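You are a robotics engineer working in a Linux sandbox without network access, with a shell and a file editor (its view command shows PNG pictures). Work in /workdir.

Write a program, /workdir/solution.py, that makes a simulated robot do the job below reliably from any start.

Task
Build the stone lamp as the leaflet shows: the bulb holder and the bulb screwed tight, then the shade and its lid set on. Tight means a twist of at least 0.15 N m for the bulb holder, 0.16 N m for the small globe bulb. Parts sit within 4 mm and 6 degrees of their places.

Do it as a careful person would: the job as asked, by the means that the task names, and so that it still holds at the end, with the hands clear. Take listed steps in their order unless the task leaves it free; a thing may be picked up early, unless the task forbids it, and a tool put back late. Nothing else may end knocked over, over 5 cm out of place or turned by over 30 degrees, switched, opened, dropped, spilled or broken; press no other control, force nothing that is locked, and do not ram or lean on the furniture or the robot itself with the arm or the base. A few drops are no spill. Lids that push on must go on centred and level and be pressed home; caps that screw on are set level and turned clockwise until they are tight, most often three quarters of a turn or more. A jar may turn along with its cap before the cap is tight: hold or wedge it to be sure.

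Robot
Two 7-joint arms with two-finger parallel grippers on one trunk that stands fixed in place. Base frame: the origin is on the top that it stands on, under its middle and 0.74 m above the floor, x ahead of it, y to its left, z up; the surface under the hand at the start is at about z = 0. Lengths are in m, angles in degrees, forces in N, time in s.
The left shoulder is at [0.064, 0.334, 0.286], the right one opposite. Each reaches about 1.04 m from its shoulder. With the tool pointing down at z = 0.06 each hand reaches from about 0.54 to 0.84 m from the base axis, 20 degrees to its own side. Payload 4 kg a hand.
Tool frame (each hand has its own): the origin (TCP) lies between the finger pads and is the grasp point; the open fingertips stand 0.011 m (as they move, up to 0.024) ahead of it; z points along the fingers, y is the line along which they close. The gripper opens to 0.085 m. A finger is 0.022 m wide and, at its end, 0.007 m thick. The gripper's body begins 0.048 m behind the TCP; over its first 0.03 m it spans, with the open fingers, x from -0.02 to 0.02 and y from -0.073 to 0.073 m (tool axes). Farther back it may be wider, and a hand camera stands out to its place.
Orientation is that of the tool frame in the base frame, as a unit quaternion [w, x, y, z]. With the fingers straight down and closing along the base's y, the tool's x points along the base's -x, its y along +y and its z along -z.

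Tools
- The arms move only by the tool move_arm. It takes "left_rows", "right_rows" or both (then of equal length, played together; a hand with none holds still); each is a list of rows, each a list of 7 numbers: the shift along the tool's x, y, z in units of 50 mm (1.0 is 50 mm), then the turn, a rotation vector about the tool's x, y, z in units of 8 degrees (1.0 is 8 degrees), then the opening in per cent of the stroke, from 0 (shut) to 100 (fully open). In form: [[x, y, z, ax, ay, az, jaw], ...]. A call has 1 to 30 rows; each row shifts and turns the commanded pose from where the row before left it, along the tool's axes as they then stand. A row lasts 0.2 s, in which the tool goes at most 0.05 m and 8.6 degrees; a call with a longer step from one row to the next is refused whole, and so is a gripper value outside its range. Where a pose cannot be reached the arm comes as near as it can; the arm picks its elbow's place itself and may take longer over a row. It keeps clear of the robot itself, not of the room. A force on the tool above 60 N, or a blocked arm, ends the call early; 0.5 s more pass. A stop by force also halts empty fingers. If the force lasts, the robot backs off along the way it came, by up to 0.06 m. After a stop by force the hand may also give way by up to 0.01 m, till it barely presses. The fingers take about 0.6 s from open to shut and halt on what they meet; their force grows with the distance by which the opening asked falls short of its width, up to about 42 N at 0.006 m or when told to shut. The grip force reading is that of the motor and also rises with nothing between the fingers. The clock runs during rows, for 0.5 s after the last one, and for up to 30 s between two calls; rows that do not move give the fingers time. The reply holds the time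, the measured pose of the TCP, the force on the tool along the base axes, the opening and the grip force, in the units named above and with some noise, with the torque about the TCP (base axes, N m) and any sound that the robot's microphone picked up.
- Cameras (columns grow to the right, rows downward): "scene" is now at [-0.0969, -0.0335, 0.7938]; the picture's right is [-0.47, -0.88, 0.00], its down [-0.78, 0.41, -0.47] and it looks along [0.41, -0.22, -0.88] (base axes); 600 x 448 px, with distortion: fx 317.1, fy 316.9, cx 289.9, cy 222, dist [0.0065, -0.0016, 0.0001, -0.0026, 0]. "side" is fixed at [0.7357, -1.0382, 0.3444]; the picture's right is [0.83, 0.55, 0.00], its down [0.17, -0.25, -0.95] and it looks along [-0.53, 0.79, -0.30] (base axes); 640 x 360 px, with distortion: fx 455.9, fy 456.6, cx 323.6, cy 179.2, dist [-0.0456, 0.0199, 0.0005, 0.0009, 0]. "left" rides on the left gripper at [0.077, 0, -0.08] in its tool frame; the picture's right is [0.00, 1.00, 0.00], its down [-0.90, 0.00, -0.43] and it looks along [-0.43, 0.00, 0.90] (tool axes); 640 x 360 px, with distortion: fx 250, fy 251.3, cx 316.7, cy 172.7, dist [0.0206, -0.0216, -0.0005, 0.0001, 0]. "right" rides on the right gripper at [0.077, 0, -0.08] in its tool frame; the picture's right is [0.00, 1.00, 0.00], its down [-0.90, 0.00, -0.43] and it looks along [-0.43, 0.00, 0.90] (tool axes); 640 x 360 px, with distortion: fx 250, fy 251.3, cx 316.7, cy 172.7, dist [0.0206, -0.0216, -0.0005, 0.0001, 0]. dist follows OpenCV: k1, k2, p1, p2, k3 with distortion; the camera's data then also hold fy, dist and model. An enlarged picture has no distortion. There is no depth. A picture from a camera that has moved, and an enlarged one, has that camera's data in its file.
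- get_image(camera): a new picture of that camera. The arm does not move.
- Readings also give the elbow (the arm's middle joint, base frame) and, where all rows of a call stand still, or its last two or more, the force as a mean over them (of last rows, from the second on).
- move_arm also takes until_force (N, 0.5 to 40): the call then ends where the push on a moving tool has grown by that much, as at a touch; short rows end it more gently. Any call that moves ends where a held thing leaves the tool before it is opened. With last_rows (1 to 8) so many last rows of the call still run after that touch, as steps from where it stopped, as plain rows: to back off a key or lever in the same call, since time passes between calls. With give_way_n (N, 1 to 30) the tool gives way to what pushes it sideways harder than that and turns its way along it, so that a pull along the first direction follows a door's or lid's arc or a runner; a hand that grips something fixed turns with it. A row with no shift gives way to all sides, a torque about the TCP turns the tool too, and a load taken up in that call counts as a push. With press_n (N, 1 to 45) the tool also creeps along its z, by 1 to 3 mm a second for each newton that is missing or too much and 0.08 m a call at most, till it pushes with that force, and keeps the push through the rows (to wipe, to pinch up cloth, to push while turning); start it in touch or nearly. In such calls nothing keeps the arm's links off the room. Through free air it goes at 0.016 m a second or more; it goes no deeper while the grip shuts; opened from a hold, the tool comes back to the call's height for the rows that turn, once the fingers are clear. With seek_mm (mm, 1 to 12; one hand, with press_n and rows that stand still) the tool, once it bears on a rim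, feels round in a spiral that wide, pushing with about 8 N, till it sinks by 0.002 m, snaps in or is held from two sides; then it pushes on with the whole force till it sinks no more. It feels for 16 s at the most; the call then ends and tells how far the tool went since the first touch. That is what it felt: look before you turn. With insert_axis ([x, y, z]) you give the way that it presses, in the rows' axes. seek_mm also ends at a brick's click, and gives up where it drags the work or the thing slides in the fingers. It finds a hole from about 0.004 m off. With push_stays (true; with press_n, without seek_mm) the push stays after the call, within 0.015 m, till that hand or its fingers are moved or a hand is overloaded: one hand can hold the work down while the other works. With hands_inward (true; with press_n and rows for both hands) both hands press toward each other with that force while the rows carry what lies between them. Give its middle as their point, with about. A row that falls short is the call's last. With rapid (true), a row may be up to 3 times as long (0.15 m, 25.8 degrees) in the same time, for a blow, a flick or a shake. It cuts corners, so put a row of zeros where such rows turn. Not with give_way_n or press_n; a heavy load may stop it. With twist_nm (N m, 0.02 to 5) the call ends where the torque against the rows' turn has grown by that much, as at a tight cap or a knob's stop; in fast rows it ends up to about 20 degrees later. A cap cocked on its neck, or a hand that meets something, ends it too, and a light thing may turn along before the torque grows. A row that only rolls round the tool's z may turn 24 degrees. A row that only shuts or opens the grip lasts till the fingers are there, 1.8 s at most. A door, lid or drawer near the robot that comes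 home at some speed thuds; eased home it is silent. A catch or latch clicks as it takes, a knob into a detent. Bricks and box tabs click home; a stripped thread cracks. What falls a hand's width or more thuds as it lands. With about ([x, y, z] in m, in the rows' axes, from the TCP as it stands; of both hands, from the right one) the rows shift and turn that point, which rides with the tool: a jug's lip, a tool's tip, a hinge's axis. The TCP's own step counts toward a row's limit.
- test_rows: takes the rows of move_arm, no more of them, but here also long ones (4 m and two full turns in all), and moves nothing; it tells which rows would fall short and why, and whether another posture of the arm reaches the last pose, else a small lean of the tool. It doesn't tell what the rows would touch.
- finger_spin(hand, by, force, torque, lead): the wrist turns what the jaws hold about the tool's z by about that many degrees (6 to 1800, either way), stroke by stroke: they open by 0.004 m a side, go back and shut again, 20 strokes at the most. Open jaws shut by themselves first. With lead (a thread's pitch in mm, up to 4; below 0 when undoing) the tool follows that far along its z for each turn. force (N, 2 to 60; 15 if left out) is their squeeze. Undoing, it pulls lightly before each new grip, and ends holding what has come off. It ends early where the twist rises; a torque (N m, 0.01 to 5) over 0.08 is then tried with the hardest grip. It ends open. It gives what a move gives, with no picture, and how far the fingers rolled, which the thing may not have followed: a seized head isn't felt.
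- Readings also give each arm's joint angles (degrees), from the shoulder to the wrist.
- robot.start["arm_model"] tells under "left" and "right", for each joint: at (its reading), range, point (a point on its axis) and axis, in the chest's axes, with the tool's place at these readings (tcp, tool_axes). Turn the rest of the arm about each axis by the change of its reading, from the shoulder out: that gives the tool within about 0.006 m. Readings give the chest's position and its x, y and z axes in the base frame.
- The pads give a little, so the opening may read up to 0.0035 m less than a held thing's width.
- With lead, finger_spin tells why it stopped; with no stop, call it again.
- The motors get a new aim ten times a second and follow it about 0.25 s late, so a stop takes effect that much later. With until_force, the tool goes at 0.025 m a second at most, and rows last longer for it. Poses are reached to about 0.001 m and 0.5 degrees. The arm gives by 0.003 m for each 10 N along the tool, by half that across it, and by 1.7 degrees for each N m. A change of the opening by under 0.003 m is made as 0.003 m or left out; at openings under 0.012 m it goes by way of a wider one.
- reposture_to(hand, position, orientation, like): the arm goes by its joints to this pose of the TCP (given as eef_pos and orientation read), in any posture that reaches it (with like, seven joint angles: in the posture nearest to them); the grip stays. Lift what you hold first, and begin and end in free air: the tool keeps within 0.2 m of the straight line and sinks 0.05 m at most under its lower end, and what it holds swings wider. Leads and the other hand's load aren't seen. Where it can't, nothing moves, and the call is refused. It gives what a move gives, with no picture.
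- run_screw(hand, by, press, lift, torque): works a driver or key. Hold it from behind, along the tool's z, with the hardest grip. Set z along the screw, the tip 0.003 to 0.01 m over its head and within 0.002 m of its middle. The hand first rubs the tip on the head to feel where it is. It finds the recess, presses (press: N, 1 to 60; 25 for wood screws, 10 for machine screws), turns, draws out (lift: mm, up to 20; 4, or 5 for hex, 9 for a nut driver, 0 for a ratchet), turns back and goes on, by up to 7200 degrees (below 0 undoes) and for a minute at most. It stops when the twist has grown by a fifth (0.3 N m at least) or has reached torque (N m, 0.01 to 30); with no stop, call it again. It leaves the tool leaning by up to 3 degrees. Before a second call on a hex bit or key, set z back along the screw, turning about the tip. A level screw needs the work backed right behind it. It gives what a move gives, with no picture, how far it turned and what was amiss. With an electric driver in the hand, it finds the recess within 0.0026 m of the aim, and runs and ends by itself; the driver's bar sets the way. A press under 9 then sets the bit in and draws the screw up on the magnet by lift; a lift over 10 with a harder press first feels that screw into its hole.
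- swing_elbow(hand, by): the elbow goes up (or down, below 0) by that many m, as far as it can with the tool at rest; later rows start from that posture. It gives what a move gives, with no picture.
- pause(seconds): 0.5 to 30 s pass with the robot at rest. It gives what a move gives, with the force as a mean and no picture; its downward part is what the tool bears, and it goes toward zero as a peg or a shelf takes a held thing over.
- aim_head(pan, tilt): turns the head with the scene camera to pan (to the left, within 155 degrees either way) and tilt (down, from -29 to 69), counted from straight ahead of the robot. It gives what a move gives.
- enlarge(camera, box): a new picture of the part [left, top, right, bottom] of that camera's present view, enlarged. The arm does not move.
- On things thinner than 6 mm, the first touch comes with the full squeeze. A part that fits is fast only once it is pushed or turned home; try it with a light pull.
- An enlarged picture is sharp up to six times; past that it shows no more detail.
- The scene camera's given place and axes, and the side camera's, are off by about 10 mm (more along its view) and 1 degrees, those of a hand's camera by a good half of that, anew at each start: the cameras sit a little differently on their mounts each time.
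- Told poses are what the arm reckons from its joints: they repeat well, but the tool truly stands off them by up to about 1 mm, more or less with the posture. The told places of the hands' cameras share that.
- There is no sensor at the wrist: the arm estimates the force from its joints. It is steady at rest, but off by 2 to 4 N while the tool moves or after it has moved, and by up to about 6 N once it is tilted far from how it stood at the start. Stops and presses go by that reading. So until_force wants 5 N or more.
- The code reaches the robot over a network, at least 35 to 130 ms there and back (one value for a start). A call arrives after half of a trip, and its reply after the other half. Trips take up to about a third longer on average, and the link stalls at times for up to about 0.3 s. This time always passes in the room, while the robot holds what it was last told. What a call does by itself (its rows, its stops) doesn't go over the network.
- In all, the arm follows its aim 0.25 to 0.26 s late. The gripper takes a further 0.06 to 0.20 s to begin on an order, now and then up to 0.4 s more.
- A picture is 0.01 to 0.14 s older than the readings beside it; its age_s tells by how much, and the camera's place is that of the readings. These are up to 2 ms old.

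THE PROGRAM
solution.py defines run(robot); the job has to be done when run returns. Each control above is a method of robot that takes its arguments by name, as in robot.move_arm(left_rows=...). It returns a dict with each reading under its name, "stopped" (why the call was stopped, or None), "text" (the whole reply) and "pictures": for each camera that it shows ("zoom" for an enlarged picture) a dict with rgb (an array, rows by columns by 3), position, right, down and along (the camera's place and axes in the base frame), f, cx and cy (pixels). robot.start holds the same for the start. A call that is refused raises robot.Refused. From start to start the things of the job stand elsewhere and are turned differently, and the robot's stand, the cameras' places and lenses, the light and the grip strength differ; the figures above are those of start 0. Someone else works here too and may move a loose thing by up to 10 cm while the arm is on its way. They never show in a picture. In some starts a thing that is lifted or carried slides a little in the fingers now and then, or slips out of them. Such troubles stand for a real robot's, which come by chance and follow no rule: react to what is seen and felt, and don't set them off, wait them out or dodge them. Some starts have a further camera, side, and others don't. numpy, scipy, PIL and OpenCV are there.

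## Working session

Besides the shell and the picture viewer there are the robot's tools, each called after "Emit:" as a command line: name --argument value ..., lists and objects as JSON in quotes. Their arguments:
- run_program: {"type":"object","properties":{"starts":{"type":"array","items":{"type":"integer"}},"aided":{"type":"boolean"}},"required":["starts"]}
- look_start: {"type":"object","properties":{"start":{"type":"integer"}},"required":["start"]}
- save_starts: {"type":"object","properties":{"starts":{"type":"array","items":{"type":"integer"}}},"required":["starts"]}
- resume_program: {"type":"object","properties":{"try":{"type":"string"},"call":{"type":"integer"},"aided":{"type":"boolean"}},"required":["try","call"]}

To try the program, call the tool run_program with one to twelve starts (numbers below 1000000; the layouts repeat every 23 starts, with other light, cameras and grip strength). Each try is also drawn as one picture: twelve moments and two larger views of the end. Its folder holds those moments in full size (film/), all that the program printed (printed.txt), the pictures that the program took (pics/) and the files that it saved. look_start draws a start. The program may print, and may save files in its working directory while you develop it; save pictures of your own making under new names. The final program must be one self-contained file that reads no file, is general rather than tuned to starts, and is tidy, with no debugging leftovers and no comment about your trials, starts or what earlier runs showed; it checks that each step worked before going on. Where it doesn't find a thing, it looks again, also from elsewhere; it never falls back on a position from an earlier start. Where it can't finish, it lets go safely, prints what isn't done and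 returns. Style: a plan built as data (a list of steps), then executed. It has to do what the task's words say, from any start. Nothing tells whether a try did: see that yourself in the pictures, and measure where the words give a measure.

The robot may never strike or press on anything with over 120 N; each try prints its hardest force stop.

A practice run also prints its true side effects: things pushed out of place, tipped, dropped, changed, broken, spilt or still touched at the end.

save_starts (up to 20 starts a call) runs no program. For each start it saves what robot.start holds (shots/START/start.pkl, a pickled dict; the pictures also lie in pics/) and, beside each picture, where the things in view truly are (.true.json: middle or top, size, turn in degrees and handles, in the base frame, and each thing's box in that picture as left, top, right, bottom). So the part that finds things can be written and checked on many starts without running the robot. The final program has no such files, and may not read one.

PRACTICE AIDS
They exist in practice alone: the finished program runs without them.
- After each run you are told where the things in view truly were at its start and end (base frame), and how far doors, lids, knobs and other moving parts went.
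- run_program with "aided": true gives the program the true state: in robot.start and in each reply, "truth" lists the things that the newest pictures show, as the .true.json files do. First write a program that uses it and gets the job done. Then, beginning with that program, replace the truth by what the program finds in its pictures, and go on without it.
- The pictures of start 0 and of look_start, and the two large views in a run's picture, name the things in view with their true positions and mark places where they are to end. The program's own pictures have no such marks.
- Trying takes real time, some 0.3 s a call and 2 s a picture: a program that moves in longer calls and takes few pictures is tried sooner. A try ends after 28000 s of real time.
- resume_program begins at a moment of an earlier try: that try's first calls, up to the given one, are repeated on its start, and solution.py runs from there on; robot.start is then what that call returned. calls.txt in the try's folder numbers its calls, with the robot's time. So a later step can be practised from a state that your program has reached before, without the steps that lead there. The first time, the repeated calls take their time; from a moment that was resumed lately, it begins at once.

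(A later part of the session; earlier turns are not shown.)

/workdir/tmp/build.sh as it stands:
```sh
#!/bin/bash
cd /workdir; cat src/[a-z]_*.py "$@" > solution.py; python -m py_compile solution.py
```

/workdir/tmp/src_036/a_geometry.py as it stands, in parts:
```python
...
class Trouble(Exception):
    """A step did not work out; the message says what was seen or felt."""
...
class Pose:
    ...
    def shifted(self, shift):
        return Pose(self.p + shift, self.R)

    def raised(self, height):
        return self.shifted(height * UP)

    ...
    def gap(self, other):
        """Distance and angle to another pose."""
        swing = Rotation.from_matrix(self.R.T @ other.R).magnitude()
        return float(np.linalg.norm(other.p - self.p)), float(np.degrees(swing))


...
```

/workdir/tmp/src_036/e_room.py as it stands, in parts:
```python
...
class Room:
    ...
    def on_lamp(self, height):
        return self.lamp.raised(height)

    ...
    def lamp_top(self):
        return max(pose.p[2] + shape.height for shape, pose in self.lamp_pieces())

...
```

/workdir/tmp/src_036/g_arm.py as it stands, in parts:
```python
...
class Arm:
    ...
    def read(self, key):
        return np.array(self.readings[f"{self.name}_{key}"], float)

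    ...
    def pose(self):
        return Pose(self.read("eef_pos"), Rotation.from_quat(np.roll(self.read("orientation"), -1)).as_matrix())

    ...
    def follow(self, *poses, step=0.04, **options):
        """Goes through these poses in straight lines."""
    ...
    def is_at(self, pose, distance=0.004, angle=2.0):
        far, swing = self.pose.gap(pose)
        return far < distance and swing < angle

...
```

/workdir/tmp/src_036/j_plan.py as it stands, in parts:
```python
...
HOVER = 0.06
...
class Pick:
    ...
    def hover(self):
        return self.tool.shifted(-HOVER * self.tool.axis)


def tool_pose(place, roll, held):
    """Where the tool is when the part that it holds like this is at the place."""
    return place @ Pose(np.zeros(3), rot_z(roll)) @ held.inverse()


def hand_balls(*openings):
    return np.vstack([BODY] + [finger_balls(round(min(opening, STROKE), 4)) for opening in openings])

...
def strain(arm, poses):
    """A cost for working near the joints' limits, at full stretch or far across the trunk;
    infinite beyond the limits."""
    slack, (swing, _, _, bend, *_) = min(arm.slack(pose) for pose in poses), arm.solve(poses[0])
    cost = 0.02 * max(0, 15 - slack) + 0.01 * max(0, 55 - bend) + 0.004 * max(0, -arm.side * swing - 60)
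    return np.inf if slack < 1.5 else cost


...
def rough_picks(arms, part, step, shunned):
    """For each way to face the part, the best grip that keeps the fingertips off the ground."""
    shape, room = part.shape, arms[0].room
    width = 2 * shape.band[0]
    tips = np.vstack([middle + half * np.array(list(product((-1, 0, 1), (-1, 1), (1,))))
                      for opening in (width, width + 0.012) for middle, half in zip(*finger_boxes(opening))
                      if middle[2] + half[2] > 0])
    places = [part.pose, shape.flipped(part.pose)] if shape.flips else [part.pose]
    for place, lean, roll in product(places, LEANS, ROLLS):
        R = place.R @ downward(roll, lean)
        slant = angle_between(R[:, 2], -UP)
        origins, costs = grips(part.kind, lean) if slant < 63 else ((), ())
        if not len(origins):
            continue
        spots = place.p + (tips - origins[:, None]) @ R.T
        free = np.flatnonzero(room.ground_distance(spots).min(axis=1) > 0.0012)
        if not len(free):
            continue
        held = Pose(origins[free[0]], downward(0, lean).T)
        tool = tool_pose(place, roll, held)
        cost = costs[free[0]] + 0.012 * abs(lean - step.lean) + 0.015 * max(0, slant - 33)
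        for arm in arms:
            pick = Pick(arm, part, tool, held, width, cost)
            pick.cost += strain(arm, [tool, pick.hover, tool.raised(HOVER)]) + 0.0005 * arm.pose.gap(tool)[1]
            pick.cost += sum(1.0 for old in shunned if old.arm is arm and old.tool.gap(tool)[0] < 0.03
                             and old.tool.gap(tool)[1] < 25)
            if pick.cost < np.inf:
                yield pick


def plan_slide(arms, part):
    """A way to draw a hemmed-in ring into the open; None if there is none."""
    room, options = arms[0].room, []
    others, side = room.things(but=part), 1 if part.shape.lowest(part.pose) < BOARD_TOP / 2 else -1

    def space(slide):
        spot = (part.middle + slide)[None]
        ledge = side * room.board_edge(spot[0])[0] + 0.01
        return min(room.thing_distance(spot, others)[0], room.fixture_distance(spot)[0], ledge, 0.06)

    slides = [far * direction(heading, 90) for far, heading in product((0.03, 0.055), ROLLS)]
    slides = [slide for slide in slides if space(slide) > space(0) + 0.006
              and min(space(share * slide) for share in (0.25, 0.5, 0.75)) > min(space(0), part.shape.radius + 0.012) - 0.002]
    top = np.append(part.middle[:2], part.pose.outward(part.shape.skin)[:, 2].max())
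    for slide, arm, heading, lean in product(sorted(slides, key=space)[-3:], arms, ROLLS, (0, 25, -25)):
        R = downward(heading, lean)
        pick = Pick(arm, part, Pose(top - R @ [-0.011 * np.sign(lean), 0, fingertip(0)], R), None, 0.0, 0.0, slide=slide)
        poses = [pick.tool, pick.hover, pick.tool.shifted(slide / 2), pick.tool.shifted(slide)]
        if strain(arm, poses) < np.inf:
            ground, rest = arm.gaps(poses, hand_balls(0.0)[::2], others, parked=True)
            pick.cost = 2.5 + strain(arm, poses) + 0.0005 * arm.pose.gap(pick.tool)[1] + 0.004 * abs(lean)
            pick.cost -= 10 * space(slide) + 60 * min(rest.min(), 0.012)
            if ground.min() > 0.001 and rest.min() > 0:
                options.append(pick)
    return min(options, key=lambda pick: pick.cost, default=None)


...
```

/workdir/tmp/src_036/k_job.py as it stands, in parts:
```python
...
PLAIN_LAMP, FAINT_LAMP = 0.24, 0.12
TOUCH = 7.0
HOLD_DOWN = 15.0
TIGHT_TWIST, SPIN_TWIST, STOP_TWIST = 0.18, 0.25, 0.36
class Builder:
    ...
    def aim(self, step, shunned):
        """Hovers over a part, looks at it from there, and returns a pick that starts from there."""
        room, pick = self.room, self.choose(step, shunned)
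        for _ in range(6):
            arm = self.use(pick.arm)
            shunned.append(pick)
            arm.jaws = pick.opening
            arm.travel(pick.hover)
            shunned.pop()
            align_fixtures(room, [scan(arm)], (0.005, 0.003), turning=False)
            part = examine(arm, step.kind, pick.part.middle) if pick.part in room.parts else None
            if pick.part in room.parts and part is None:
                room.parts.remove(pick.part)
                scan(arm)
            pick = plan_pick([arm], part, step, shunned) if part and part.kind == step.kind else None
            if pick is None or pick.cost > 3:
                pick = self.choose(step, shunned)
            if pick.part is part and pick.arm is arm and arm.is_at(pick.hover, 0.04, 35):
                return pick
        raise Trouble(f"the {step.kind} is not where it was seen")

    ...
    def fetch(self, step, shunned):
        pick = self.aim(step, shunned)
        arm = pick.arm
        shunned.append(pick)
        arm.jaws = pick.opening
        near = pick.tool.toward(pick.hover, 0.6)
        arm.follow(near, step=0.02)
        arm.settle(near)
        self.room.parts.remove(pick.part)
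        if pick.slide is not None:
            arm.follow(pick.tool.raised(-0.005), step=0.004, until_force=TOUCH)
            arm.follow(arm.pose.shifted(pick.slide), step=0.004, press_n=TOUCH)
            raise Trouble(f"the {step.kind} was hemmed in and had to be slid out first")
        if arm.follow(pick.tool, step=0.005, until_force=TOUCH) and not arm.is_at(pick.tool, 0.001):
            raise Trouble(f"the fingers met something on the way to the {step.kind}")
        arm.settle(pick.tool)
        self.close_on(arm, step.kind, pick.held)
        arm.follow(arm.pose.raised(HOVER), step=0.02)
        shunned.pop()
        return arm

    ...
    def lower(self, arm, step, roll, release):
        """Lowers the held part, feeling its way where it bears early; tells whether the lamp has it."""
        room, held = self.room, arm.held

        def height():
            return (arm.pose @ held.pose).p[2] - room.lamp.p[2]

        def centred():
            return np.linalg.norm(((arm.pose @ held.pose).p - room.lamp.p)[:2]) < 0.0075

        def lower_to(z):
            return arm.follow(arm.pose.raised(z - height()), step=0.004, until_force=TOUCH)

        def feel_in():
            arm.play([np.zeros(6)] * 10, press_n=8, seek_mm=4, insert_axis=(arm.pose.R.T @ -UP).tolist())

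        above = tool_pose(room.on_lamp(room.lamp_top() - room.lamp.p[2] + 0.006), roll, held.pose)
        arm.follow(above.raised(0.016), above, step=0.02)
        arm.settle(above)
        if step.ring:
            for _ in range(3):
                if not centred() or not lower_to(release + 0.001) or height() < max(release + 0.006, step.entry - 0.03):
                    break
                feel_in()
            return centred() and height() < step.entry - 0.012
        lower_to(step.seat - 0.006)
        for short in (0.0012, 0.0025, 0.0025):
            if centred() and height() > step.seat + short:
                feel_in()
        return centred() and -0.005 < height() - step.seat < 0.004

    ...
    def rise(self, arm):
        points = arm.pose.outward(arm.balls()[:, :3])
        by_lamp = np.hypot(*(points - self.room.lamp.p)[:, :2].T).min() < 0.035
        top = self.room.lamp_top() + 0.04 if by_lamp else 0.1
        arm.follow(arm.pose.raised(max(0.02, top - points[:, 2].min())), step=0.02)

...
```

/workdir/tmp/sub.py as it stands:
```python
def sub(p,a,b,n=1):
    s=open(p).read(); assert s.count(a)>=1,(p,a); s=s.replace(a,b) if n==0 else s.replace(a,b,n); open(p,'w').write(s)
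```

```bash
cd /workdir && python3 - <<'E'
exec(open('tmp/sub.py').read())
sub('src/j_plan.py','''            pick.cost += strain(arm, [tool, pick.hover, tool.raised(HOVER)]) + 0.0005 * arm.pose.gap(tool)[1]
''','''            pick.cost += strain(arm, [tool, pick.hover, tool.raised(HOVER)]) + pick.effort
''')
sub('src/j_plan.py','''pick.cost = 2.5 + strain(arm, poses) + 0.0005 * arm.pose.gap(pick.tool)[1] + 0.004 * abs(lean)''','''pick.cost = 2.5 + strain(arm, poses) + pick.effort + 0.004 * abs(lean)''')
sub('src/j_plan.py','''        return self.tool.shifted(-HOVER * self.tool.axis)
''','''        return self.tool.shifted(-HOVER * self.tool.axis)

    @property
    def at_hand(self):
        return self.arm.is_at(self.hover, 0.04, 35)

    @property
    def effort(self):
        return 0.0005 * self.arm.pose.gap(self.tool)[1] + 0.15 * (not self.at_hand)
''')
sub('src/k_job.py','pick.arm is arm and arm.is_at(pick.hover, 0.04, 35):','pick.arm is arm and pick.at_hand:')
sub('src/k_job.py','''press_n=TOUCH)
            raise Trouble(f"the {step.kind} was hemmed''','''press_n=TOUCH)
            self.rise(arm)
            raise Trouble(f"the {step.kind} was hemmed''')
sub('src/k_job.py','''        above = tool_pose(room.on_lamp(room.lamp_top()''','''        def holds_fast():
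            start = arm.pose
            arm.follow(start.raised(0.011), step=0.003)
            pull = weight - arm.read("contact_force")[2]
            if pull > PULL:
                arm.follow(start.raised(0.001), step=0.003)
            return pull > PULL

        weight = arm.read("contact_force")[2]
        above = tool_pose(room.on_lamp(room.lamp_top()''')
sub('src/k_job.py','''"""Lowers the held part, feeling its way where it bears early; tells whether the lamp has it."""''','''"""Lowers the held part, feeling its way where it bears early; tells whether the lamp has it,
        by how deep it went or else by a light pull."""''')
sub('src/k_job.py','return centred() and height() < step.entry - 0.012','return centred() and height() < step.entry - 0.012 or holds_fast()')
sub('src/k_job.py','return centred() and -0.005 < height() - step.seat < 0.004','return centred() and -0.005 < height() - step.seat < 0.004 or holds_fast()')
sub('src/k_job.py','TOUCH = 7.0\nHOLD_DOWN = 15.0','TOUCH, PULL, HOLD_DOWN = 7.0, 8.0, 15.0')
E
grep -h "^survey" runs/036_start*/dbg.txt | cut -c1-150; cat tmp/t39.py; grep -h "^ -\?[01]\.[0-9][0-9] " runs/036_start*/dbg.txt | sed 's/  lamp.*//'
```

```text
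survey 61 missing [] hol59 bul41 lid53 gre36 red58 blu43 yel44 pur69 whi50 spa45 spa50 spa49 spa49 spa46 sha51
survey 64 missing ['spacer'] yel56 lid55 hol57 bul29 gre57 red46 blu49 pur55 spa47 spa45 sha47 whi41 spa58 spa42
survey 65 missing [] sha72 hol63 whi50 yel47 gre48 red44 blu46 pur58 spa57 spa64 spa52 spa48 spa29 bul37 lid65
survey 60 missing [] hol70 whi30 lid63 gre64 red51 blu58 yel55 pur60 spa52 spa55 spa51 spa26 sha59 bul47 spa48
survey 63 missing [] lid58 hol56 bul20 gre58 red49 blu52 yel44 pur59 spa49 spa50 spa41 spa43 spa45 sha48 whi59
survey 61 missing ['spacer'] hol59 whi60 yel51 lid56 gre62 red50 blu46 pur51 spa50 spa42 spa42 sha60 bul43 spa43
survey 59 missing ['spacer'] hol56 bul34 yel41 lid54 gre53 red60 blu40 pur55 whi48 spa44 spa45 sha72 spa64
survey 59 missing ['spacer'] lid58 hol71 bul41 gre61 red54 blu59 yel58 pur67 whi59 spa57 spa59 sha70 spa53 spa56
survey 62 missing [] hol58 whi48 yel53 gre62 red61 blu39 pur50 spa57 spa77 spa57 spa45 spa54 sha37 bul36 lid62
survey 58 missing ['spacer'] hol62 whi39 bul29 lid57 gre61 red57 blu41 yel44 pur50 spa55 spa39 spa45 spa47 sha58
exec(open('tmp/sh.py').read().split("if __name__")[0])
import glob
for r in sorted(glob.glob('runs/'+sys.argv[1]+'*')):
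    L=load(r); last={}; o=''
    for i,l in enumerate(L):
        if l['tag'][:2] not in ('11','12','13'): continue
        for t in things(l) or []:
            k=kind(t['name'])
            if k in('base','holder','bulb','green stone') and np.hypot(*(np.array(t['centre'][:2])-l['room']['lamp'][0][:2]))<.01 and t['centre'][2]<.225:
                v=(t['yaw'],t['foot_top_z'][0])
                if last.get(k)!=v: o+=f" {i}{k[:2]}{v[0]:.0f}"+(f"@{v[1]*1e3:.0f}" if k in('holder','bulb') else ''); last[k]=v
    print(r[5:],o)
 0.10 -0.00 0.09 0.14 0.34 0.32 0.34 0.36 0.43 
 0.14 -0.06 0.08 0.02 0.28 0.23 0.31 0.20 0.34 0.32 0.28 0.40 0.47 0.39 
 -0.10 -0.12 -0.08 -0.06 0.27 0.25 0.21 0.31 0.23 0.21 0.32 0.13 0.24 0.32 0.11 0.33 0.45 0.21 0.29 0.27 
 -0.06 -0.09 -0.09 0.07 0.54 0.68 0.60 
 0.02 -0.03 -0.04 -0.01 0.18 0.29 0.27 0.28 
 -0.05 -0.01 0.00 -0.04 0.21 0.26 0.21 0.22 0.20 0.22 0.22 0.28 0.20 0.16 0.19 0.20 0.19 0.19 0.23 0.18 
 -0.05 -0.07 -0.00 0.01 0.13 0.20 0.20 0.39 0.20 0.26 0.22 0.25 0.20 0.19 0.25 0.33 0.24 
 -0.11 -0.08 -0.08 -0.07 0.23 0.21 0.26 
 -0.01 0.02 -0.00 0.01 0.23 0.27 0.33   ! left move_arm [] 903.0 stopped in row 1 (left hand): the held thing left the tool; the comman  [244.3, -214.0, 198.0] 
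 0.34 0.34 0.33 0.58 0.39 0.56 
 0.18 0.16 0.15 0.12 0.75 0.78 0.73 
 0.03 0.03 0.01 0.01 0.23 0.32 0.26 0.30 0.33 0.39 0.37 0.38 0.31 0.39 0.31 0.41 0.40 0.33 0.38 0.33 
 0.08 0.08 0.05 0.09 0.31   ! right move_arm [] 783.9 stopped in row 1 (right hand): the held thing left the tool; the comma  [345.3, -214.2, 198.0] 
 0.37   ! right move_arm [] 796.0 stopped in row 1 (right hand): the held thing left the tool; the comma  [345.1, -214.9, 197.6] 
 0.41   ! right move_arm [] 809.1 stopped in row 2 (right hand): the held thing left the tool; the comma  [343.4, -215.2, 198.0] 
 0.37 
 0.10 0.12 0.14 0.17 0.39 0.41 0.42 0.44 
 0.03 -0.03 -0.03 -0.03 0.31 0.35 0.39 
 -0.03 -0.07 -0.01 0.02 0.26 0.26 0.29 0.23 0.30 0.26 0.23 0.26 0.19 0.25 0.27 0.35 0.30 0.24 0.26 0.26 
 -0.09 -0.10 -0.08 -0.08 0.07 0.15 0.03 0.10 0.11 0.15 0.06 0.04 0.03   ! right move_arm [] 1009.1 stopped in row 1 (right hand): the held thing left the tool; the comma  [347.0, -213.5, 198.9] 
 0.01 0.07 0.06 -0.02 0.09 0.02 0.09   ! right finger_spin ['hand', 'by', 'force', 'torque', 'lead'] 1104.3 the twist at the wrist rose to the torque asked for  [348.1, -214.8, 199.4] 1.0
 -0.06 -0.03 -0.04 -0.07 0.19 0.21 0.24 0.31 0.28 
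 -0.12 -0.15 -0.15 -0.16 0.26 0.21 0.24 
```

```bash
cd /workdir && tmp/build.sh tmp/dev.py && rm -rf tmp/src_037 && cp -r src tmp/src_037 && timeout 300 python3 tmp/dry.py 2q 12 21
```

```text
12 b0.38,0.15 45s r1528 grR32 spacer on: the spacer was hemmed in and had to be slid out first. <3,0s>
21 b0.38,-0.25 36s r1474 
```

Emit:
run_program --starts '[46,47,48,49,50,51,52,54,55,60,68,62]'

```text
start 46: the program ran to its end; ended at 1483 s after 946 calls; force stops 0; side effects: none; picture: runs/037_start46/film.png
truly, at the start (base frame, m): green stone disc middle [0.409, -0.009, 0.019], turned 180.0 degrees; brass spacer middle [0.458, -0.504, 0.017], turned -87.0 degrees; red stone disc middle [0.304, 0.035, 0.019], turned -161.0 degrees; brass spacer middle [0.417, -0.529, 0.017], turned 83.0 degrees; blue stone disc middle [0.28, -0.363, 0.019], turned -167.0 degrees; brass spacer middle [0.501, -0.466, 0.017], turned -122.0 degrees; yellow stone disc middle [0.322, 0.14, 0.007], turned -10.0 degrees; brass spacer middle [0.398, -0.421, 0.017], turned 120.0 degrees; purple stone disc middle [0.475, -0.084, 0.019], turned -130.0 degrees; brass spacer middle [0.357, -0.632, 0.005], turned 119.0 degrees; white stone disc middle [0.239, -0.046, 0.014], turned 131.0 degrees; amber lamp shade middle [0.375, -0.344, 0.051], turned 177.0 degrees; brass shade lid middle [0.503, -0.595, 0.026], turned -30.0 degrees; bulb holder middle [0.302, -0.454, 0.03], turned 170.0 degrees; small globe bulb middle [0.431, -0.6, 0.025], turned -3.0 degrees; lamp leaflet middle [0.627, -0.03, 0.133], turned -90.0 degrees
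truly, at the end (base frame, m): green stone disc middle [0.35, -0.213, 0.047], turned 178.0 degrees; brass spacer middle [0.35, -0.213, 0.146], turned -60.0 degrees; red stone disc middle [0.349, -0.214, 0.069], turned 143.0 degrees; brass spacer middle [0.35, -0.214, 0.124], turned 123.0 degrees; blue stone disc middle [0.35, -0.213, 0.091], turned -167.0 degrees; brass spacer middle [0.35, -0.213, 0.102], turned -93.0 degrees; yellow stone disc middle [0.349, -0.214, 0.113], turned -39.0 degrees; brass spacer middle [0.349, -0.214, 0.08], turned 143.0 degrees; purple stone disc middle [0.349, -0.213, 0.135], turned -178.0 degrees; brass spacer middle [0.349, -0.214, 0.058], turned 143.0 degrees; white stone disc middle [0.349, -0.213, 0.157], turned 171.0 degrees; amber lamp shade middle [0.35, -0.213, 0.205], turned -153.0 degrees; brass shade lid middle [0.35, -0.213, 0.256], turned 29.0 degrees; bulb holder middle [0.35, -0.214, 0.181], turned 93.0 degrees; small globe bulb middle [0.35, -0.214, 0.213], turned 112.0 degrees
Trying again to put the bulb on: no hand can get at the bulb.
cpu 118 t 1483.4 pics 159 calls 787 built 15

start 47: the program ran to its end; ended at 1625 s after 914 calls; force stops 0; side effects: none; picture: runs/037_start47/film.png
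truly, at the start (base frame, m): green stone disc middle [0.34, 0.485, 0.019], turned -90.0 degrees; brass spacer middle [0.354, 0.044, 0.017], turned 75.0 degrees; red stone disc middle [0.373, 0.605, 0.019], turned -52.0 degrees; brass spacer middle [0.31, 0.192, 0.017], turned 123.0 degrees; blue stone disc middle [0.164, 0.415, 0.019], turned -150.0 degrees; brass spacer middle [0.375, 0.19, 0.017], turned 139.0 degrees; yellow stone disc middle [0.164, 0.493, 0.019], turned -177.0 degrees; brass spacer middle [0.36, -0.168, 0.005], turned 47.0 degrees; purple stone disc middle [0.367, 0.397, 0.019], turned 100.0 degrees; brass spacer middle [0.257, 0.185, 0.017], turned 128.0 degrees; white stone disc middle [0.264, 0.478, 0.019], turned 119.0 degrees; amber lamp shade middle [0.39, 0.118, 0.051], turned -11.0 degrees; brass shade lid middle [0.426, -0.099, 0.021], turned -77.0 degrees; bulb holder middle [0.192, 0.005, 0.03], turned -45.0 degrees; small globe bulb middle [0.253, 0.098, 0.025], turned 36.0 degrees; lamp leaflet middle [0.532, 0.46, 0.133], turned -90.0 degrees
truly, at the end (base frame, m): green stone disc middle [0.247, 0.288, 0.047], turned -36.0 degrees; brass spacer middle [0.247, 0.288, 0.08], turned 93.0 degrees; red stone disc middle [0.248, 0.288, 0.069], turned -153.0 degrees; brass spacer middle [0.248, 0.288, 0.102], turned 33.0 degrees; blue stone disc middle [0.247, 0.288, 0.091], turned 165.0 degrees; brass spacer middle [0.247, 0.287, 0.124], turned -88.0 degrees; yellow stone disc middle [0.248, 0.288, 0.113], turned 166.0 degrees; brass spacer middle [0.247, 0.289, 0.058], turned 39.0 degrees; purple stone disc middle [0.247, 0.288, 0.135], turned 95.0 degrees; brass spacer middle [0.247, 0.288, 0.146], turned -117.0 degrees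; white stone disc middle [0.247, 0.288, 0.157], turned 128.0 degrees; amber lamp shade middle [0.246, 0.288, 0.205], turned 20.0 degrees; brass shade lid middle [0.247, 0.288, 0.256], turned -33.0 degrees; bulb holder middle [0.247, 0.288, 0.181], turned 84.0 degrees; small globe bulb middle [0.247, 0.288, 0.213], turned -20.0 degrees
truly, parts that move: iron heat dial turns from 0 (shut) to 270 (open) degrees: 0 at the start, 0 to 0 on the way, 0 at the end
cpu 113 t 1625.2 pics 145 calls 769 built 15

start 48: the program ran to its end; ended at 1256 s after 690 calls; force stops 0; side effects: none; picture: runs/037_start48/film.png
truly, at the start (base frame, m): green stone disc middle [0.38, 0.431, 0.019], turned -167.0 degrees; brass spacer middle [0.357, 0.072, 0.017], turned -112.0 degrees; red stone disc middle [0.227, 0.635, 0.013], turned 173.0 degrees; brass spacer middle [0.275, 0.163, 0.017], turned -165.0 degrees; blue stone disc middle [0.16, 0.456, 0.019], turned -177.0 degrees; brass spacer middle [0.357, 0.009, 0.017], turned 91.0 degrees; yellow stone disc middle [0.361, 0.584, 0.019], turned -95.0 degrees; brass spacer middle [0.392, 0.177, 0.017], turned -49.0 degrees; purple stone disc middle [0.386, 0.293, 0.019], turned -9.0 degrees; brass spacer middle [0.352, 0.233, 0.017], turned 121.0 degrees; white stone disc middle [0.141, 0.566, 0.015], turned -153.0 degrees; amber lamp shade middle [0.286, -0.152, 0.039], turned -168.0 degrees; brass shade lid middle [0.287, 0.064, 0.026], turned 89.0 degrees; bulb holder middle [0.2, 0.074, 0.03], turned 105.0 degrees; small globe bulb middle [0.226, -0.029, 0.031], turned 48.0 degrees; grey project board middle [0.28, 0.25, 0.014], turned -90.0 degrees
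truly, at the end (base frame, m): green stone disc middle [0.245, 0.286, 0.047], turned -126.0 degrees; brass spacer middle [0.245, 0.287, 0.146], turned 146.0 degrees; red stone disc middle [0.244, 0.287, 0.069], turned -178.0 degrees; brass spacer middle [0.244, 0.287, 0.08], turned -157.0 degrees; blue stone disc middle [0.244, 0.287, 0.091], turned 164.0 degrees; brass spacer middle [0.244, 0.287, 0.102], turned -122.0 degrees; yellow stone disc middle [0.244, 0.287, 0.113], turned -135.0 degrees; brass spacer middle [0.244, 0.287, 0.058], turned -71.0 degrees; purple stone disc middle [0.245, 0.287, 0.135], turned 56.0 degrees; brass spacer middle [0.245, 0.287, 0.124], turned -172.0 degrees; white stone disc middle [0.244, 0.286, 0.157], turned 71.0 degrees; amber lamp shade middle [0.245, 0.286, 0.205], turned -108.0 degrees; brass shade lid middle [0.245, 0.285, 0.256], turned 134.0 degrees; bulb holder middle [0.244, 0.286, 0.181], turned 43.0 degrees; small globe bulb middle [0.244, 0.286, 0.213], turned 62.0 degrees
truly, parts that move: iron heat dial turns from 0 (shut) to 270 (open) degrees: 0 at the start, 0 to 0 on the way, 0 at the end
cpu 110 t 1255.8 pics 145 calls 545 built 15

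start 49: the program ran to its end; ended at 1213 s after 662 calls; force stops 0; side effects: none; picture: runs/037_start49/film.png
truly, at the start (base frame, m): green stone disc middle [0.325, 0.291, 0.019], turned -180.0 degrees; brass spacer middle [0.396, -0.234, 0.017], turned -140.0 degrees; red stone disc middle [0.167, 0.424, 0.014], turned -164.0 degrees; brass spacer middle [0.379, -0.338, 0.005], turned -26.0 degrees; blue stone disc middle [0.263, 0.391, 0.019], turned 131.0 degrees; brass spacer middle [0.226, -0.197, 0.017], turned -67.0 degrees; yellow stone disc middle [0.359, 0.362, 0.019], turned -90.0 degrees; brass spacer middle [0.418, 0.02, 0.011], turned -35.0 degrees; purple stone disc middle [0.392, 0.243, 0.019], turned -100.0 degrees; brass spacer middle [0.251, -0.017, 0.017], turned 34.0 degrees; white stone disc middle [0.202, 0.322, 0.019], turned -82.0 degrees; amber lamp shade middle [0.317, -0.261, 0.051], turned -142.0 degrees; brass shade lid middle [0.219, -0.332, 0.02], turned 84.0 degrees; bulb holder middle [0.371, 0.122, 0.03], turned 103.0 degrees; small globe bulb middle [0.229, -0.061, 0.025], turned 132.0 degrees; lamp leaflet middle [0.527, 0.27, 0.133], turned -90.0 degrees
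truly, at the end (base frame, m): green stone disc middle [0.246, 0.085, 0.047], turned -166.0 degrees; brass spacer middle [0.245, 0.084, 0.124], turned -150.0 degrees; red stone disc middle [0.245, 0.085, 0.069], turned -151.0 degrees; brass spacer middle [0.246, 0.085, 0.102], turned 29.0 degrees; blue stone disc middle [0.245, 0.085, 0.091], turned 103.0 degrees; brass spacer middle [0.245, 0.085, 0.08], turned -104.0 degrees; yellow stone disc middle [0.245, 0.084, 0.113], turned -98.0 degrees; brass spacer middle [0.245, 0.085, 0.058], turned 112.0 degrees; purple stone disc middle [0.245, 0.084, 0.135], turned -19.0 degrees; brass spacer middle [0.245, 0.085, 0.146], turned 41.0 degrees; white stone disc middle [0.245, 0.085, 0.157], turned -123.0 degrees; amber lamp shade middle [0.246, 0.085, 0.205], turned -142.0 degrees; brass shade lid middle [0.245, 0.086, 0.256], turned 114.0 degrees; bulb holder middle [0.245, 0.085, 0.181], turned -54.0 degrees; small globe bulb middle [0.245, 0.085, 0.213], turned -34.0 degrees; lamp leaflet middle [0.527, 0.27, 0.133], turned -90.0 degrees
truly, parts that move: iron heat dial turns from 0 (shut) to 270 (open) degrees: 0 at the start, 0 to 0 on the way, 0 at the end
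cpu 107 t 1212.5 pics 150 calls 512 built 15

start 50: the program ran to its end; ended at 1288 s after 689 calls; force stops 0; side effects: none; picture: runs/037_start50/film.png
truly, at the start (base frame, m): green stone disc middle [0.34, 0.485, 0.019], turned -90.0 degrees; brass spacer middle [0.383, 0.149, 0.017], turned 126.0 degrees; red stone disc middle [0.372, 0.316, 0.019], turned -22.0 degrees; brass spacer middle [0.239, 0.19, 0.017], turned -103.0 degrees; blue stone disc middle [0.152, 0.463, 0.019], turned 34.0 degrees; brass spacer middle [0.338, 0.126, 0.017], turned 95.0 degrees; yellow stone disc middle [0.37, 0.637, 0.007], turned -138.0 degrees; brass spacer middle [0.409, 0.22, 0.017], turned 58.0 degrees; purple stone disc middle [0.386, 0.395, 0.019], turned -87.0 degrees; brass spacer middle [0.274, -0.117, 0.011], turned 146.0 degrees; white stone disc middle [0.26, 0.448, 0.019], turned -95.0 degrees; amber lamp shade middle [0.432, 0.037, 0.046], turned 63.0 degrees; brass shade lid middle [0.423, -0.094, 0.022], turned 21.0 degrees; bulb holder middle [0.211, 0.089, 0.03], turned -79.0 degrees; small globe bulb middle [0.22, -0.065, 0.044], turned -90.0 degrees; lamp leaflet middle [0.527, 0.47, 0.133], turned -90.0 degrees
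truly, at the end (base frame, m): green stone disc middle [0.246, 0.286, 0.047], turned -45.0 degrees; brass spacer middle [0.247, 0.286, 0.08], turned -106.0 degrees; red stone disc middle [0.247, 0.285, 0.069], turned -12.0 degrees; brass spacer middle [0.247, 0.286, 0.146], turned 20.0 degrees; blue stone disc middle [0.247, 0.286, 0.091], turned -49.0 degrees; brass spacer middle [0.246, 0.286, 0.102], turned 161.0 degrees; yellow stone disc middle [0.247, 0.286, 0.113], turned 161.0 degrees; brass spacer middle [0.246, 0.286, 0.058], turned -175.0 degrees; purple stone disc middle [0.247, 0.286, 0.135], turned -37.0 degrees; brass spacer middle [0.247, 0.286, 0.124], turned -122.0 degrees; white stone disc middle [0.247, 0.286, 0.157], turned -108.0 degrees; amber lamp shade middle [0.247, 0.286, 0.205], turned 92.0 degrees; brass shade lid middle [0.247, 0.285, 0.256], turned 44.0 degrees; bulb holder middle [0.247, 0.286, 0.181], turned 60.0 degrees; small globe bulb middle [0.247, 0.286, 0.213], turned -86.0 degrees
truly, parts that move: iron heat dial turns from 0 (shut) to 270 (open) degrees: 0 at the start, 0 to 0 on the way, 0 at the end
Trying again to put the blue stone on: the right hand does not reach a pose it needs.
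Trying again to put the lid on: the lid slipped out of the left hand.
cpu 132 t 1288.1 pics 161 calls 528 built 15

start 51: the program ran to its end; ended at 1141 s after 661 calls; force stops 0; side effects: none; picture: runs/037_start51/film.png
truly, at the start (base frame, m): green stone disc middle [0.473, 0.005, 0.019], turned -62.0 degrees; brass spacer middle [0.523, -0.297, 0.005], turned -18.0 degrees; red stone disc middle [0.383, 0.119, 0.016], turned 149.0 degrees; brass spacer middle [0.408, -0.409, 0.017], turned 167.0 degrees; blue stone disc middle [0.451, -0.135, 0.019], turned 177.0 degrees; brass spacer middle [0.341, -0.405, 0.017], turned -176.0 degrees; yellow stone disc middle [0.483, 0.138, 0.007], turned 85.0 degrees; brass spacer middle [0.469, -0.284, 0.017], turned 173.0 degrees; purple stone disc middle [0.245, 0.053, 0.017], turned 140.0 degrees; brass spacer middle [0.419, -0.633, 0.005], turned 64.0 degrees; white stone disc middle [0.238, -0.108, 0.014], turned -95.0 degrees; amber lamp shade middle [0.338, -0.333, 0.051], turned 76.0 degrees; brass shade lid middle [0.392, -0.478, 0.026], turned -90.0 degrees; bulb holder middle [0.302, -0.47, 0.03], turned -90.0 degrees; small globe bulb middle [0.555, -0.518, 0.014], turned -100.0 degrees; lamp leaflet middle [0.627, -0.03, 0.133], turned -90.0 degrees
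truly, at the end (base frame, m): green stone disc middle [0.347, -0.216, 0.047], turned -74.0 degrees; brass spacer middle [0.348, -0.216, 0.102], turned -11.0 degrees; red stone disc middle [0.347, -0.217, 0.069], turned 25.0 degrees; brass spacer middle [0.347, -0.216, 0.146], turned -170.0 degrees; blue stone disc middle [0.346, -0.216, 0.091], turned 179.0 degrees; brass spacer middle [0.347, -0.216, 0.124], turned -136.0 degrees; yellow stone disc middle [0.347, -0.216, 0.113], turned 19.0 degrees; brass spacer middle [0.347, -0.216, 0.08], turned 170.0 degrees; purple stone disc middle [0.347, -0.216, 0.135], turned 33.0 degrees; brass spacer middle [0.347, -0.217, 0.058], turned 94.0 degrees; white stone disc middle [0.347, -0.216, 0.157], turned -28.0 degrees; amber lamp shade middle [0.347, -0.215, 0.205], turned 106.0 degrees; brass shade lid middle [0.347, -0.216, 0.256], turned -30.0 degrees; bulb holder middle [0.347, -0.216, 0.181], turned -153.0 degrees; small globe bulb middle [0.347, -0.216, 0.213], turned -113.0 degrees
cpu 95 t 1141.2 pics 145 calls 516 built 15

start 52: the program ran to its end; ended at 1450 s after 869 calls; force stops 0; side effects: none; picture: runs/037_start52/film.png
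truly, at the start (base frame, m): green stone disc middle [0.336, 0.351, 0.019], turned -173.0 degrees; brass spacer middle [0.267, -0.22, 0.017], turned 154.0 degrees; red stone disc middle [0.219, 0.266, 0.019], turned -48.0 degrees; brass spacer middle [0.407, -0.059, 0.017], turned 109.0 degrees; blue stone disc middle [0.178, 0.163, 0.019], turned 34.0 degrees; brass spacer middle [0.388, -0.294, 0.017], turned -114.0 degrees; yellow stone disc middle [0.241, 0.37, 0.015], turned 25.0 degrees; brass spacer middle [0.238, -0.06, 0.017], turned 69.0 degrees; purple stone disc middle [0.386, 0.048, 0.019], turned -78.0 degrees; brass spacer middle [0.42, -0.101, 0.011], turned 90.0 degrees; white stone disc middle [0.152, 0.364, 0.016], turned -25.0 degrees; amber lamp shade middle [0.376, -0.389, 0.045], turned -80.0 degrees; brass shade lid middle [0.396, -0.196, 0.026], turned -57.0 degrees; bulb holder middle [0.186, -0.15, 0.03], turned 151.0 degrees; small globe bulb middle [0.285, -0.351, 0.025], turned -114.0 degrees; lamp leaflet middle [0.524, 0.205, 0.133], turned -90.0 degrees
truly, at the end (base frame, m): green stone disc middle [0.249, 0.045, 0.047], turned -169.0 degrees; brass spacer middle [0.249, 0.044, 0.102], turned 141.0 degrees; red stone disc middle [0.249, 0.044, 0.069], turned -64.0 degrees; brass spacer middle [0.249, 0.044, 0.058], turned 68.0 degrees; blue stone disc middle [0.249, 0.044, 0.091], turned 1.0 degrees; brass spacer middle [0.25, 0.044, 0.124], turned -92.0 degrees; yellow stone disc middle [0.249, 0.044, 0.113], turned 33.0 degrees; brass spacer middle [0.249, 0.044, 0.146], turned 57.0 degrees; purple stone disc middle [0.249, 0.044, 0.135], turned -75.0 degrees; brass spacer middle [0.25, 0.044, 0.08], turned -160.0 degrees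; white stone disc middle [0.249, 0.044, 0.157], turned -53.0 degrees; amber lamp shade middle [0.249, 0.044, 0.205], turned 25.0 degrees; brass shade lid middle [0.249, 0.043, 0.256], turned -74.0 degrees; bulb holder middle [0.249, 0.044, 0.181], turned 33.0 degrees; small globe bulb middle [0.249, 0.044, 0.213], turned 14.0 degrees; lamp leaflet middle [0.524, 0.205, 0.133], turned -90.0 degrees
Trying again to put the white stone on: the right hand does not get where it should.
Trying again to put the bulb on: it is askew.
cpu 119 t 1450.0 pics 163 calls 706 built 15

start 54: the program ran to its end; ended at 1342 s after 829 calls; force stops 0; side effects: none; picture: runs/037_start54/film.png
truly, at the start (base frame, m): green stone disc middle [0.364, -0.192, 0.019], turned 59.0 degrees; brass spacer middle [0.329, -0.545, 0.017], turned 26.0 degrees; red stone disc middle [0.28, 0.133, 0.013], turned -123.0 degrees; brass spacer middle [0.287, -0.545, 0.017], turned -151.0 degrees; blue stone disc middle [0.183, -0.008, 0.019], turned 105.0 degrees; brass spacer middle [0.22, -0.36, 0.017], turned -100.0 degrees; yellow stone disc middle [0.358, 0.129, 0.013], turned 175.0 degrees; brass spacer middle [0.25, -0.638, 0.005], turned 134.0 degrees; purple stone disc middle [0.229, -0.106, 0.019], turned -73.0 degrees; brass spacer middle [0.325, -0.373, 0.017], turned -128.0 degrees; white stone disc middle [0.085, -0.014, 0.007], turned 40.0 degrees; amber lamp shade middle [0.394, -0.652, 0.039], turned 84.0 degrees; brass shade lid middle [0.337, -0.478, 0.026], turned 179.0 degrees; bulb holder middle [0.199, -0.48, 0.03], turned -173.0 degrees; small globe bulb middle [0.398, -0.414, 0.026], turned -56.0 degrees; lamp leaflet middle [0.529,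 -0.03, 0.133], turned -90.0 degrees
truly, at the end (base frame, m): green stone disc middle [0.245, -0.213, 0.047], turned 51.0 degrees; brass spacer middle [0.245, -0.213, 0.146], turned 56.0 degrees; red stone disc middle [0.245, -0.213, 0.069], turned 33.0 degrees; brass spacer middle [0.245, -0.213, 0.124], turned -120.0 degrees; blue stone disc middle [0.245, -0.213, 0.091], turned 108.0 degrees; brass spacer middle [0.245, -0.213, 0.08], turned -96.0 degrees; yellow stone disc middle [0.245, -0.213, 0.113], turned -35.0 degrees; brass spacer middle [0.245, -0.213, 0.058], turned -149.0 degrees; purple stone disc middle [0.245, -0.213, 0.135], turned -132.0 degrees; brass spacer middle [0.245, -0.213, 0.102], turned -140.0 degrees; white stone disc middle [0.245, -0.213, 0.157], turned 68.0 degrees; amber lamp shade middle [0.246, -0.213, 0.205], turned 158.0 degrees; brass shade lid middle [0.246, -0.213, 0.256], turned -106.0 degrees; bulb holder middle [0.245, -0.213, 0.181], turned 154.0 degrees; small globe bulb middle [0.245, -0.213, 0.213], turned 29.0 degrees
Trying again to put the green stone on: the green stone slipped out of the left hand.
cpu 103 t 1341.8 pics 156 calls 673 built 15

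start 55: the program ran to its end; ended at 1367 s after 813 calls; force stops 0; side effects: none; picture: runs/037_start55/film.png
truly, at the start (base frame, m): green stone disc middle [0.3, 0.445, 0.019], turned 167.0 degrees; brass spacer middle [0.365, 0.172, 0.017], turned -64.0 degrees; red stone disc middle [0.281, 0.638, 0.007], turned -69.0 degrees; brass spacer middle [0.24, 0.193, 0.017], turned 94.0 degrees; blue stone disc middle [0.188, 0.395, 0.019], turned 14.0 degrees; brass spacer middle [0.319, 0.154, 0.017], turned -154.0 degrees; yellow stone disc middle [0.213, 0.542, 0.019], turned -93.0 degrees; brass spacer middle [0.367, 0.259, 0.017], turned 161.0 degrees; purple stone disc middle [0.388, 0.367, 0.019], turned -111.0 degrees; brass spacer middle [0.381, -0.14, 0.005], turned -68.0 degrees; white stone disc middle [0.371, 0.449, 0.019], turned -13.0 degrees; amber lamp shade middle [0.219, -0.143, 0.039], turned -169.0 degrees; brass shade lid middle [0.229, 0.121, 0.026], turned -80.0 degrees; bulb holder middle [0.187, 0.02, 0.03], turned -164.0 degrees; small globe bulb middle [0.316, 0.036, 0.025], turned -57.0 degrees; lamp leaflet middle [0.527, 0.47, 0.133], turned -90.0 degrees
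truly, at the end (base frame, m): green stone disc middle [0.248, 0.288, 0.047], turned -135.0 degrees; brass spacer middle [0.248, 0.289, 0.08], turned -82.0 degrees; red stone disc middle [0.248, 0.288, 0.069], turned -139.0 degrees; brass spacer middle [0.248, 0.288, 0.146], turned -153.0 degrees; blue stone disc middle [0.248, 0.288, 0.091], turned -6.0 degrees; brass spacer middle [0.247, 0.288, 0.102], turned -117.0 degrees; yellow stone disc middle [0.248, 0.288, 0.113], turned -172.0 degrees; brass spacer middle [0.247, 0.288, 0.124], turned -145.0 degrees; purple stone disc middle [0.248, 0.289, 0.135], turned -73.0 degrees; brass spacer middle [0.248, 0.288, 0.058], turned 106.0 degrees; white stone disc middle [0.248, 0.288, 0.157], turned -7.0 degrees; amber lamp shade middle [0.249, 0.288, 0.205], turned -94.0 degrees; brass shade lid middle [0.249, 0.287, 0.256], turned -39.0 degrees; bulb holder middle [0.248, 0.288, 0.181], turned -34.0 degrees; small globe bulb middle [0.248, 0.288, 0.213], turned -87.0 degrees
truly, parts that move: iron heat dial turns from 0 (shut) to 270 (open) degrees: 0 at the start, 0 to 0 on the way, 0 at the end
cpu 111 t 1366.7 pics 148 calls 665 built 15

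start 60: the program ran to its end; ended at 1282 s after 772 calls; force stops 0; side effects: none; picture: runs/037_start60/film.png
truly, at the start (base frame, m): green stone disc middle [0.332, 0.26, 0.019], turned -75.0 degrees; brass spacer middle [0.424, -0.09, 0.005], turned 4.0 degrees; red stone disc middle [0.202, 0.427, 0.014], turned 180.0 degrees; brass spacer middle [0.4, 0.015, 0.017], turned -38.0 degrees; blue stone disc middle [0.181, 0.204, 0.019], turned 102.0 degrees; brass spacer middle [0.272, -0.308, 0.017], turned 168.0 degrees; yellow stone disc middle [0.354, 0.363, 0.019], turned -97.0 degrees; brass spacer middle [0.349, 0.018, 0.017], turned 117.0 degrees; purple stone disc middle [0.365, 0.171, 0.019], turned -100.0 degrees; brass spacer middle [0.317, -0.35, 0.005], turned -99.0 degrees; white stone disc middle [0.349, 0.434, 0.007], turned 12.0 degrees; amber lamp shade middle [0.305, -0.242, 0.051], turned 24.0 degrees; brass shade lid middle [0.23, -0.024, 0.026], turned -88.0 degrees; bulb holder middle [0.202, -0.17, 0.03], turned -90.0 degrees; small globe bulb middle [0.372, -0.331, 0.013], turned -148.0 degrees; lamp leaflet middle [0.527, 0.27, 0.133], turned -90.0 degrees
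truly, at the end (base frame, m): green stone disc middle [0.248, 0.083, 0.047], turned -61.0 degrees; brass spacer middle [0.248, 0.084, 0.058], turned 47.0 degrees; red stone disc middle [0.249, 0.084, 0.069], turned -155.0 degrees; brass spacer middle [0.249, 0.083, 0.102], turned -34.0 degrees; blue stone disc middle [0.248, 0.083, 0.091], turned 77.0 degrees; brass spacer middle [0.249, 0.084, 0.146], turned 139.0 degrees; yellow stone disc middle [0.249, 0.084, 0.113], turned -108.0 degrees; brass spacer middle [0.249, 0.084, 0.08], turned 122.0 degrees; purple stone disc middle [0.249, 0.084, 0.135], turned -113.0 degrees; brass spacer middle [0.248, 0.083, 0.124], turned -67.0 degrees; white stone disc middle [0.248, 0.083, 0.157], turned 11.0 degrees; amber lamp shade middle [0.249, 0.083, 0.205], turned 24.0 degrees; brass shade lid middle [0.248, 0.084, 0.256], turned -74.0 degrees; bulb holder middle [0.248, 0.084, 0.181], turned 162.0 degrees; small globe bulb middle [0.248, 0.084, 0.213], turned -42.0 degrees; lamp leaflet middle [0.527, 0.27, 0.133], turned -90.0 degrees
truly, parts that move: iron heat dial turns from 0 (shut) to 270 (open) degrees: 0 at the start, 0 to 0 on the way, 0 at the end
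Trying again to put the white stone on: no hand can get at the white stone.
cpu 115 t 1282.2 pics 145 calls 627 built 15

start 68: the program ran to its end; ended at 1490 s after 983 calls; force stops 0; side effects: none; picture: runs/037_start68/film.png
truly, at the start (base frame, m): green stone disc middle [0.36, 0.362, 0.019], turned -64.0 degrees; brass spacer middle [0.453, -0.011, 0.017], turned 100.0 degrees; red stone disc middle [0.357, 0.493, 0.019], turned -105.0 degrees; brass spacer middle [0.523, 0.013, 0.005], turned -54.0 degrees; blue stone disc middle [0.269, 0.368, 0.019], turned 29.0 degrees; brass spacer middle [0.368, -0.228, 0.005], turned -115.0 degrees; yellow stone disc middle [0.249, 0.51, 0.016], turned 109.0 degrees; brass spacer middle [0.472, 0.093, 0.017], turned 54.0 degrees; purple stone disc middle [0.448, 0.305, 0.019], turned 156.0 degrees; brass spacer middle [0.536, 0.132, 0.005], turned 102.0 degrees; white stone disc middle [0.458, 0.459, 0.019], turned 59.0 degrees; amber lamp shade middle [0.44, -0.232, 0.046], turned -55.0 degrees; brass shade lid middle [0.387, 0.007, 0.026], turned 55.0 degrees; bulb holder middle [0.284, 0.035, 0.03], turned 8.0 degrees; small globe bulb middle [0.486, -0.114, 0.026], turned -166.0 degrees; lamp leaflet middle [0.627, 0.37, 0.133], turned -90.0 degrees
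truly, at the end (base frame, m): green stone disc middle [0.347, 0.188, 0.047], turned -69.0 degrees; brass spacer middle [0.346, 0.188, 0.124], turned 103.0 degrees; red stone disc middle [0.347, 0.188, 0.069], turned -172.0 degrees; brass spacer middle [0.347, 0.188, 0.102], turned -49.0 degrees; blue stone disc middle [0.347, 0.189, 0.091], turned 5.0 degrees; brass spacer middle [0.346, 0.188, 0.146], turned -92.0 degrees; yellow stone disc middle [0.347, 0.189, 0.113], turned 87.0 degrees; brass spacer middle [0.347, 0.188, 0.058], turned 49.0 degrees; purple stone disc middle [0.347, 0.188, 0.135], turned 145.0 degrees; brass spacer middle [0.347, 0.188, 0.08], turned 121.0 degrees; white stone disc middle [0.347, 0.188, 0.157], turned -1.0 degrees; amber lamp shade middle [0.347, 0.188, 0.205], turned 78.0 degrees; brass shade lid middle [0.347, 0.187, 0.256], turned 69.0 degrees; bulb holder middle [0.347, 0.188, 0.181], turned -92.0 degrees; small globe bulb middle [0.347, 0.188, 0.213], turned -82.0 degrees
Trying again to put the spacer on: the spacer was hemmed in and had to be slid out first.
Trying again to put the yellow stone on: the yellow stone slipped out of the left hand.
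Trying again to put the spacer on: the spacer was hemmed in and had to be slid out first.
Trying again to put the bulb on: the bulb in the fingers and the lamp are not plain to see.
cpu 142 t 1489.6 pics 166 calls 817 built 15

start 62: the program ran to its end; ended at 1390 s after 818 calls; force stops 0; side effects: none; picture: runs/037_start62/film.png
truly, at the start (base frame, m): green stone disc middle [0.155, 0.01, 0.019], turned -81.0 degrees; brass spacer middle [0.282, -0.419, 0.017], turned 5.0 degrees; red stone disc middle [0.172, 0.095, 0.019], turned -135.0 degrees; brass spacer middle [0.322, -0.407, 0.017], turned 49.0 degrees; blue stone disc middle [0.181, -0.095, 0.019], turned -84.0 degrees; brass spacer middle [0.371, -0.305, 0.017], turned -116.0 degrees; yellow stone disc middle [0.375, 0.054, 0.019], turned 152.0 degrees; brass spacer middle [0.418, -0.384, 0.011], turned -89.0 degrees; purple stone disc middle [0.274, 0.108, 0.019], turned 5.0 degrees; brass spacer middle [0.284, -0.548, 0.017], turned 40.0 degrees; white stone disc middle [0.267, 0.019, 0.019], turned 179.0 degrees; amber lamp shade middle [0.369, -0.481, 0.051], turned 101.0 degrees; brass shade lid middle [0.221, -0.652, 0.014], turned 145.0 degrees; bulb holder middle [0.189, -0.391, 0.03], turned 19.0 degrees; small globe bulb middle [0.269, -0.346, 0.026], turned 19.0 degrees; lamp leaflet middle [0.532, -0.012, 0.133], turned -90.0 degrees
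truly, at the end (base frame, m): green stone disc middle [0.246, -0.216, 0.047], turned -71.0 degrees; brass spacer middle [0.246, -0.215, 0.146], turned -2.0 degrees; red stone disc middle [0.246, -0.216, 0.069], turned -140.0 degrees; brass spacer middle [0.246, -0.215, 0.102], turned 28.0 degrees; blue stone disc middle [0.246, -0.216, 0.091], turned -109.0 degrees; brass spacer middle [0.246, -0.216, 0.08], turned -121.0 degrees; yellow stone disc middle [0.246, -0.215, 0.113], turned -35.0 degrees; brass spacer middle [0.245, -0.215, 0.124], turned -30.0 degrees; purple stone disc middle [0.246, -0.215, 0.135], turned -47.0 degrees; brass spacer middle [0.246, -0.216, 0.058], turned 109.0 degrees; white stone disc middle [0.246, -0.215, 0.157], turned -176.0 degrees; amber lamp shade middle [0.246, -0.214, 0.205], turned 176.0 degrees; brass shade lid middle [0.245, -0.214, 0.256], turned -141.0 degrees; bulb holder middle [0.246, -0.215, 0.181], turned -109.0 degrees; small globe bulb middle [0.246, -0.215, 0.213], turned -47.0 degrees
Trying again to put the blue stone on: the jaws closed to 0 mm, which is not the blue stone's width.
cpu 116 t 1390.3 pics 160 calls 658 built 15
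```

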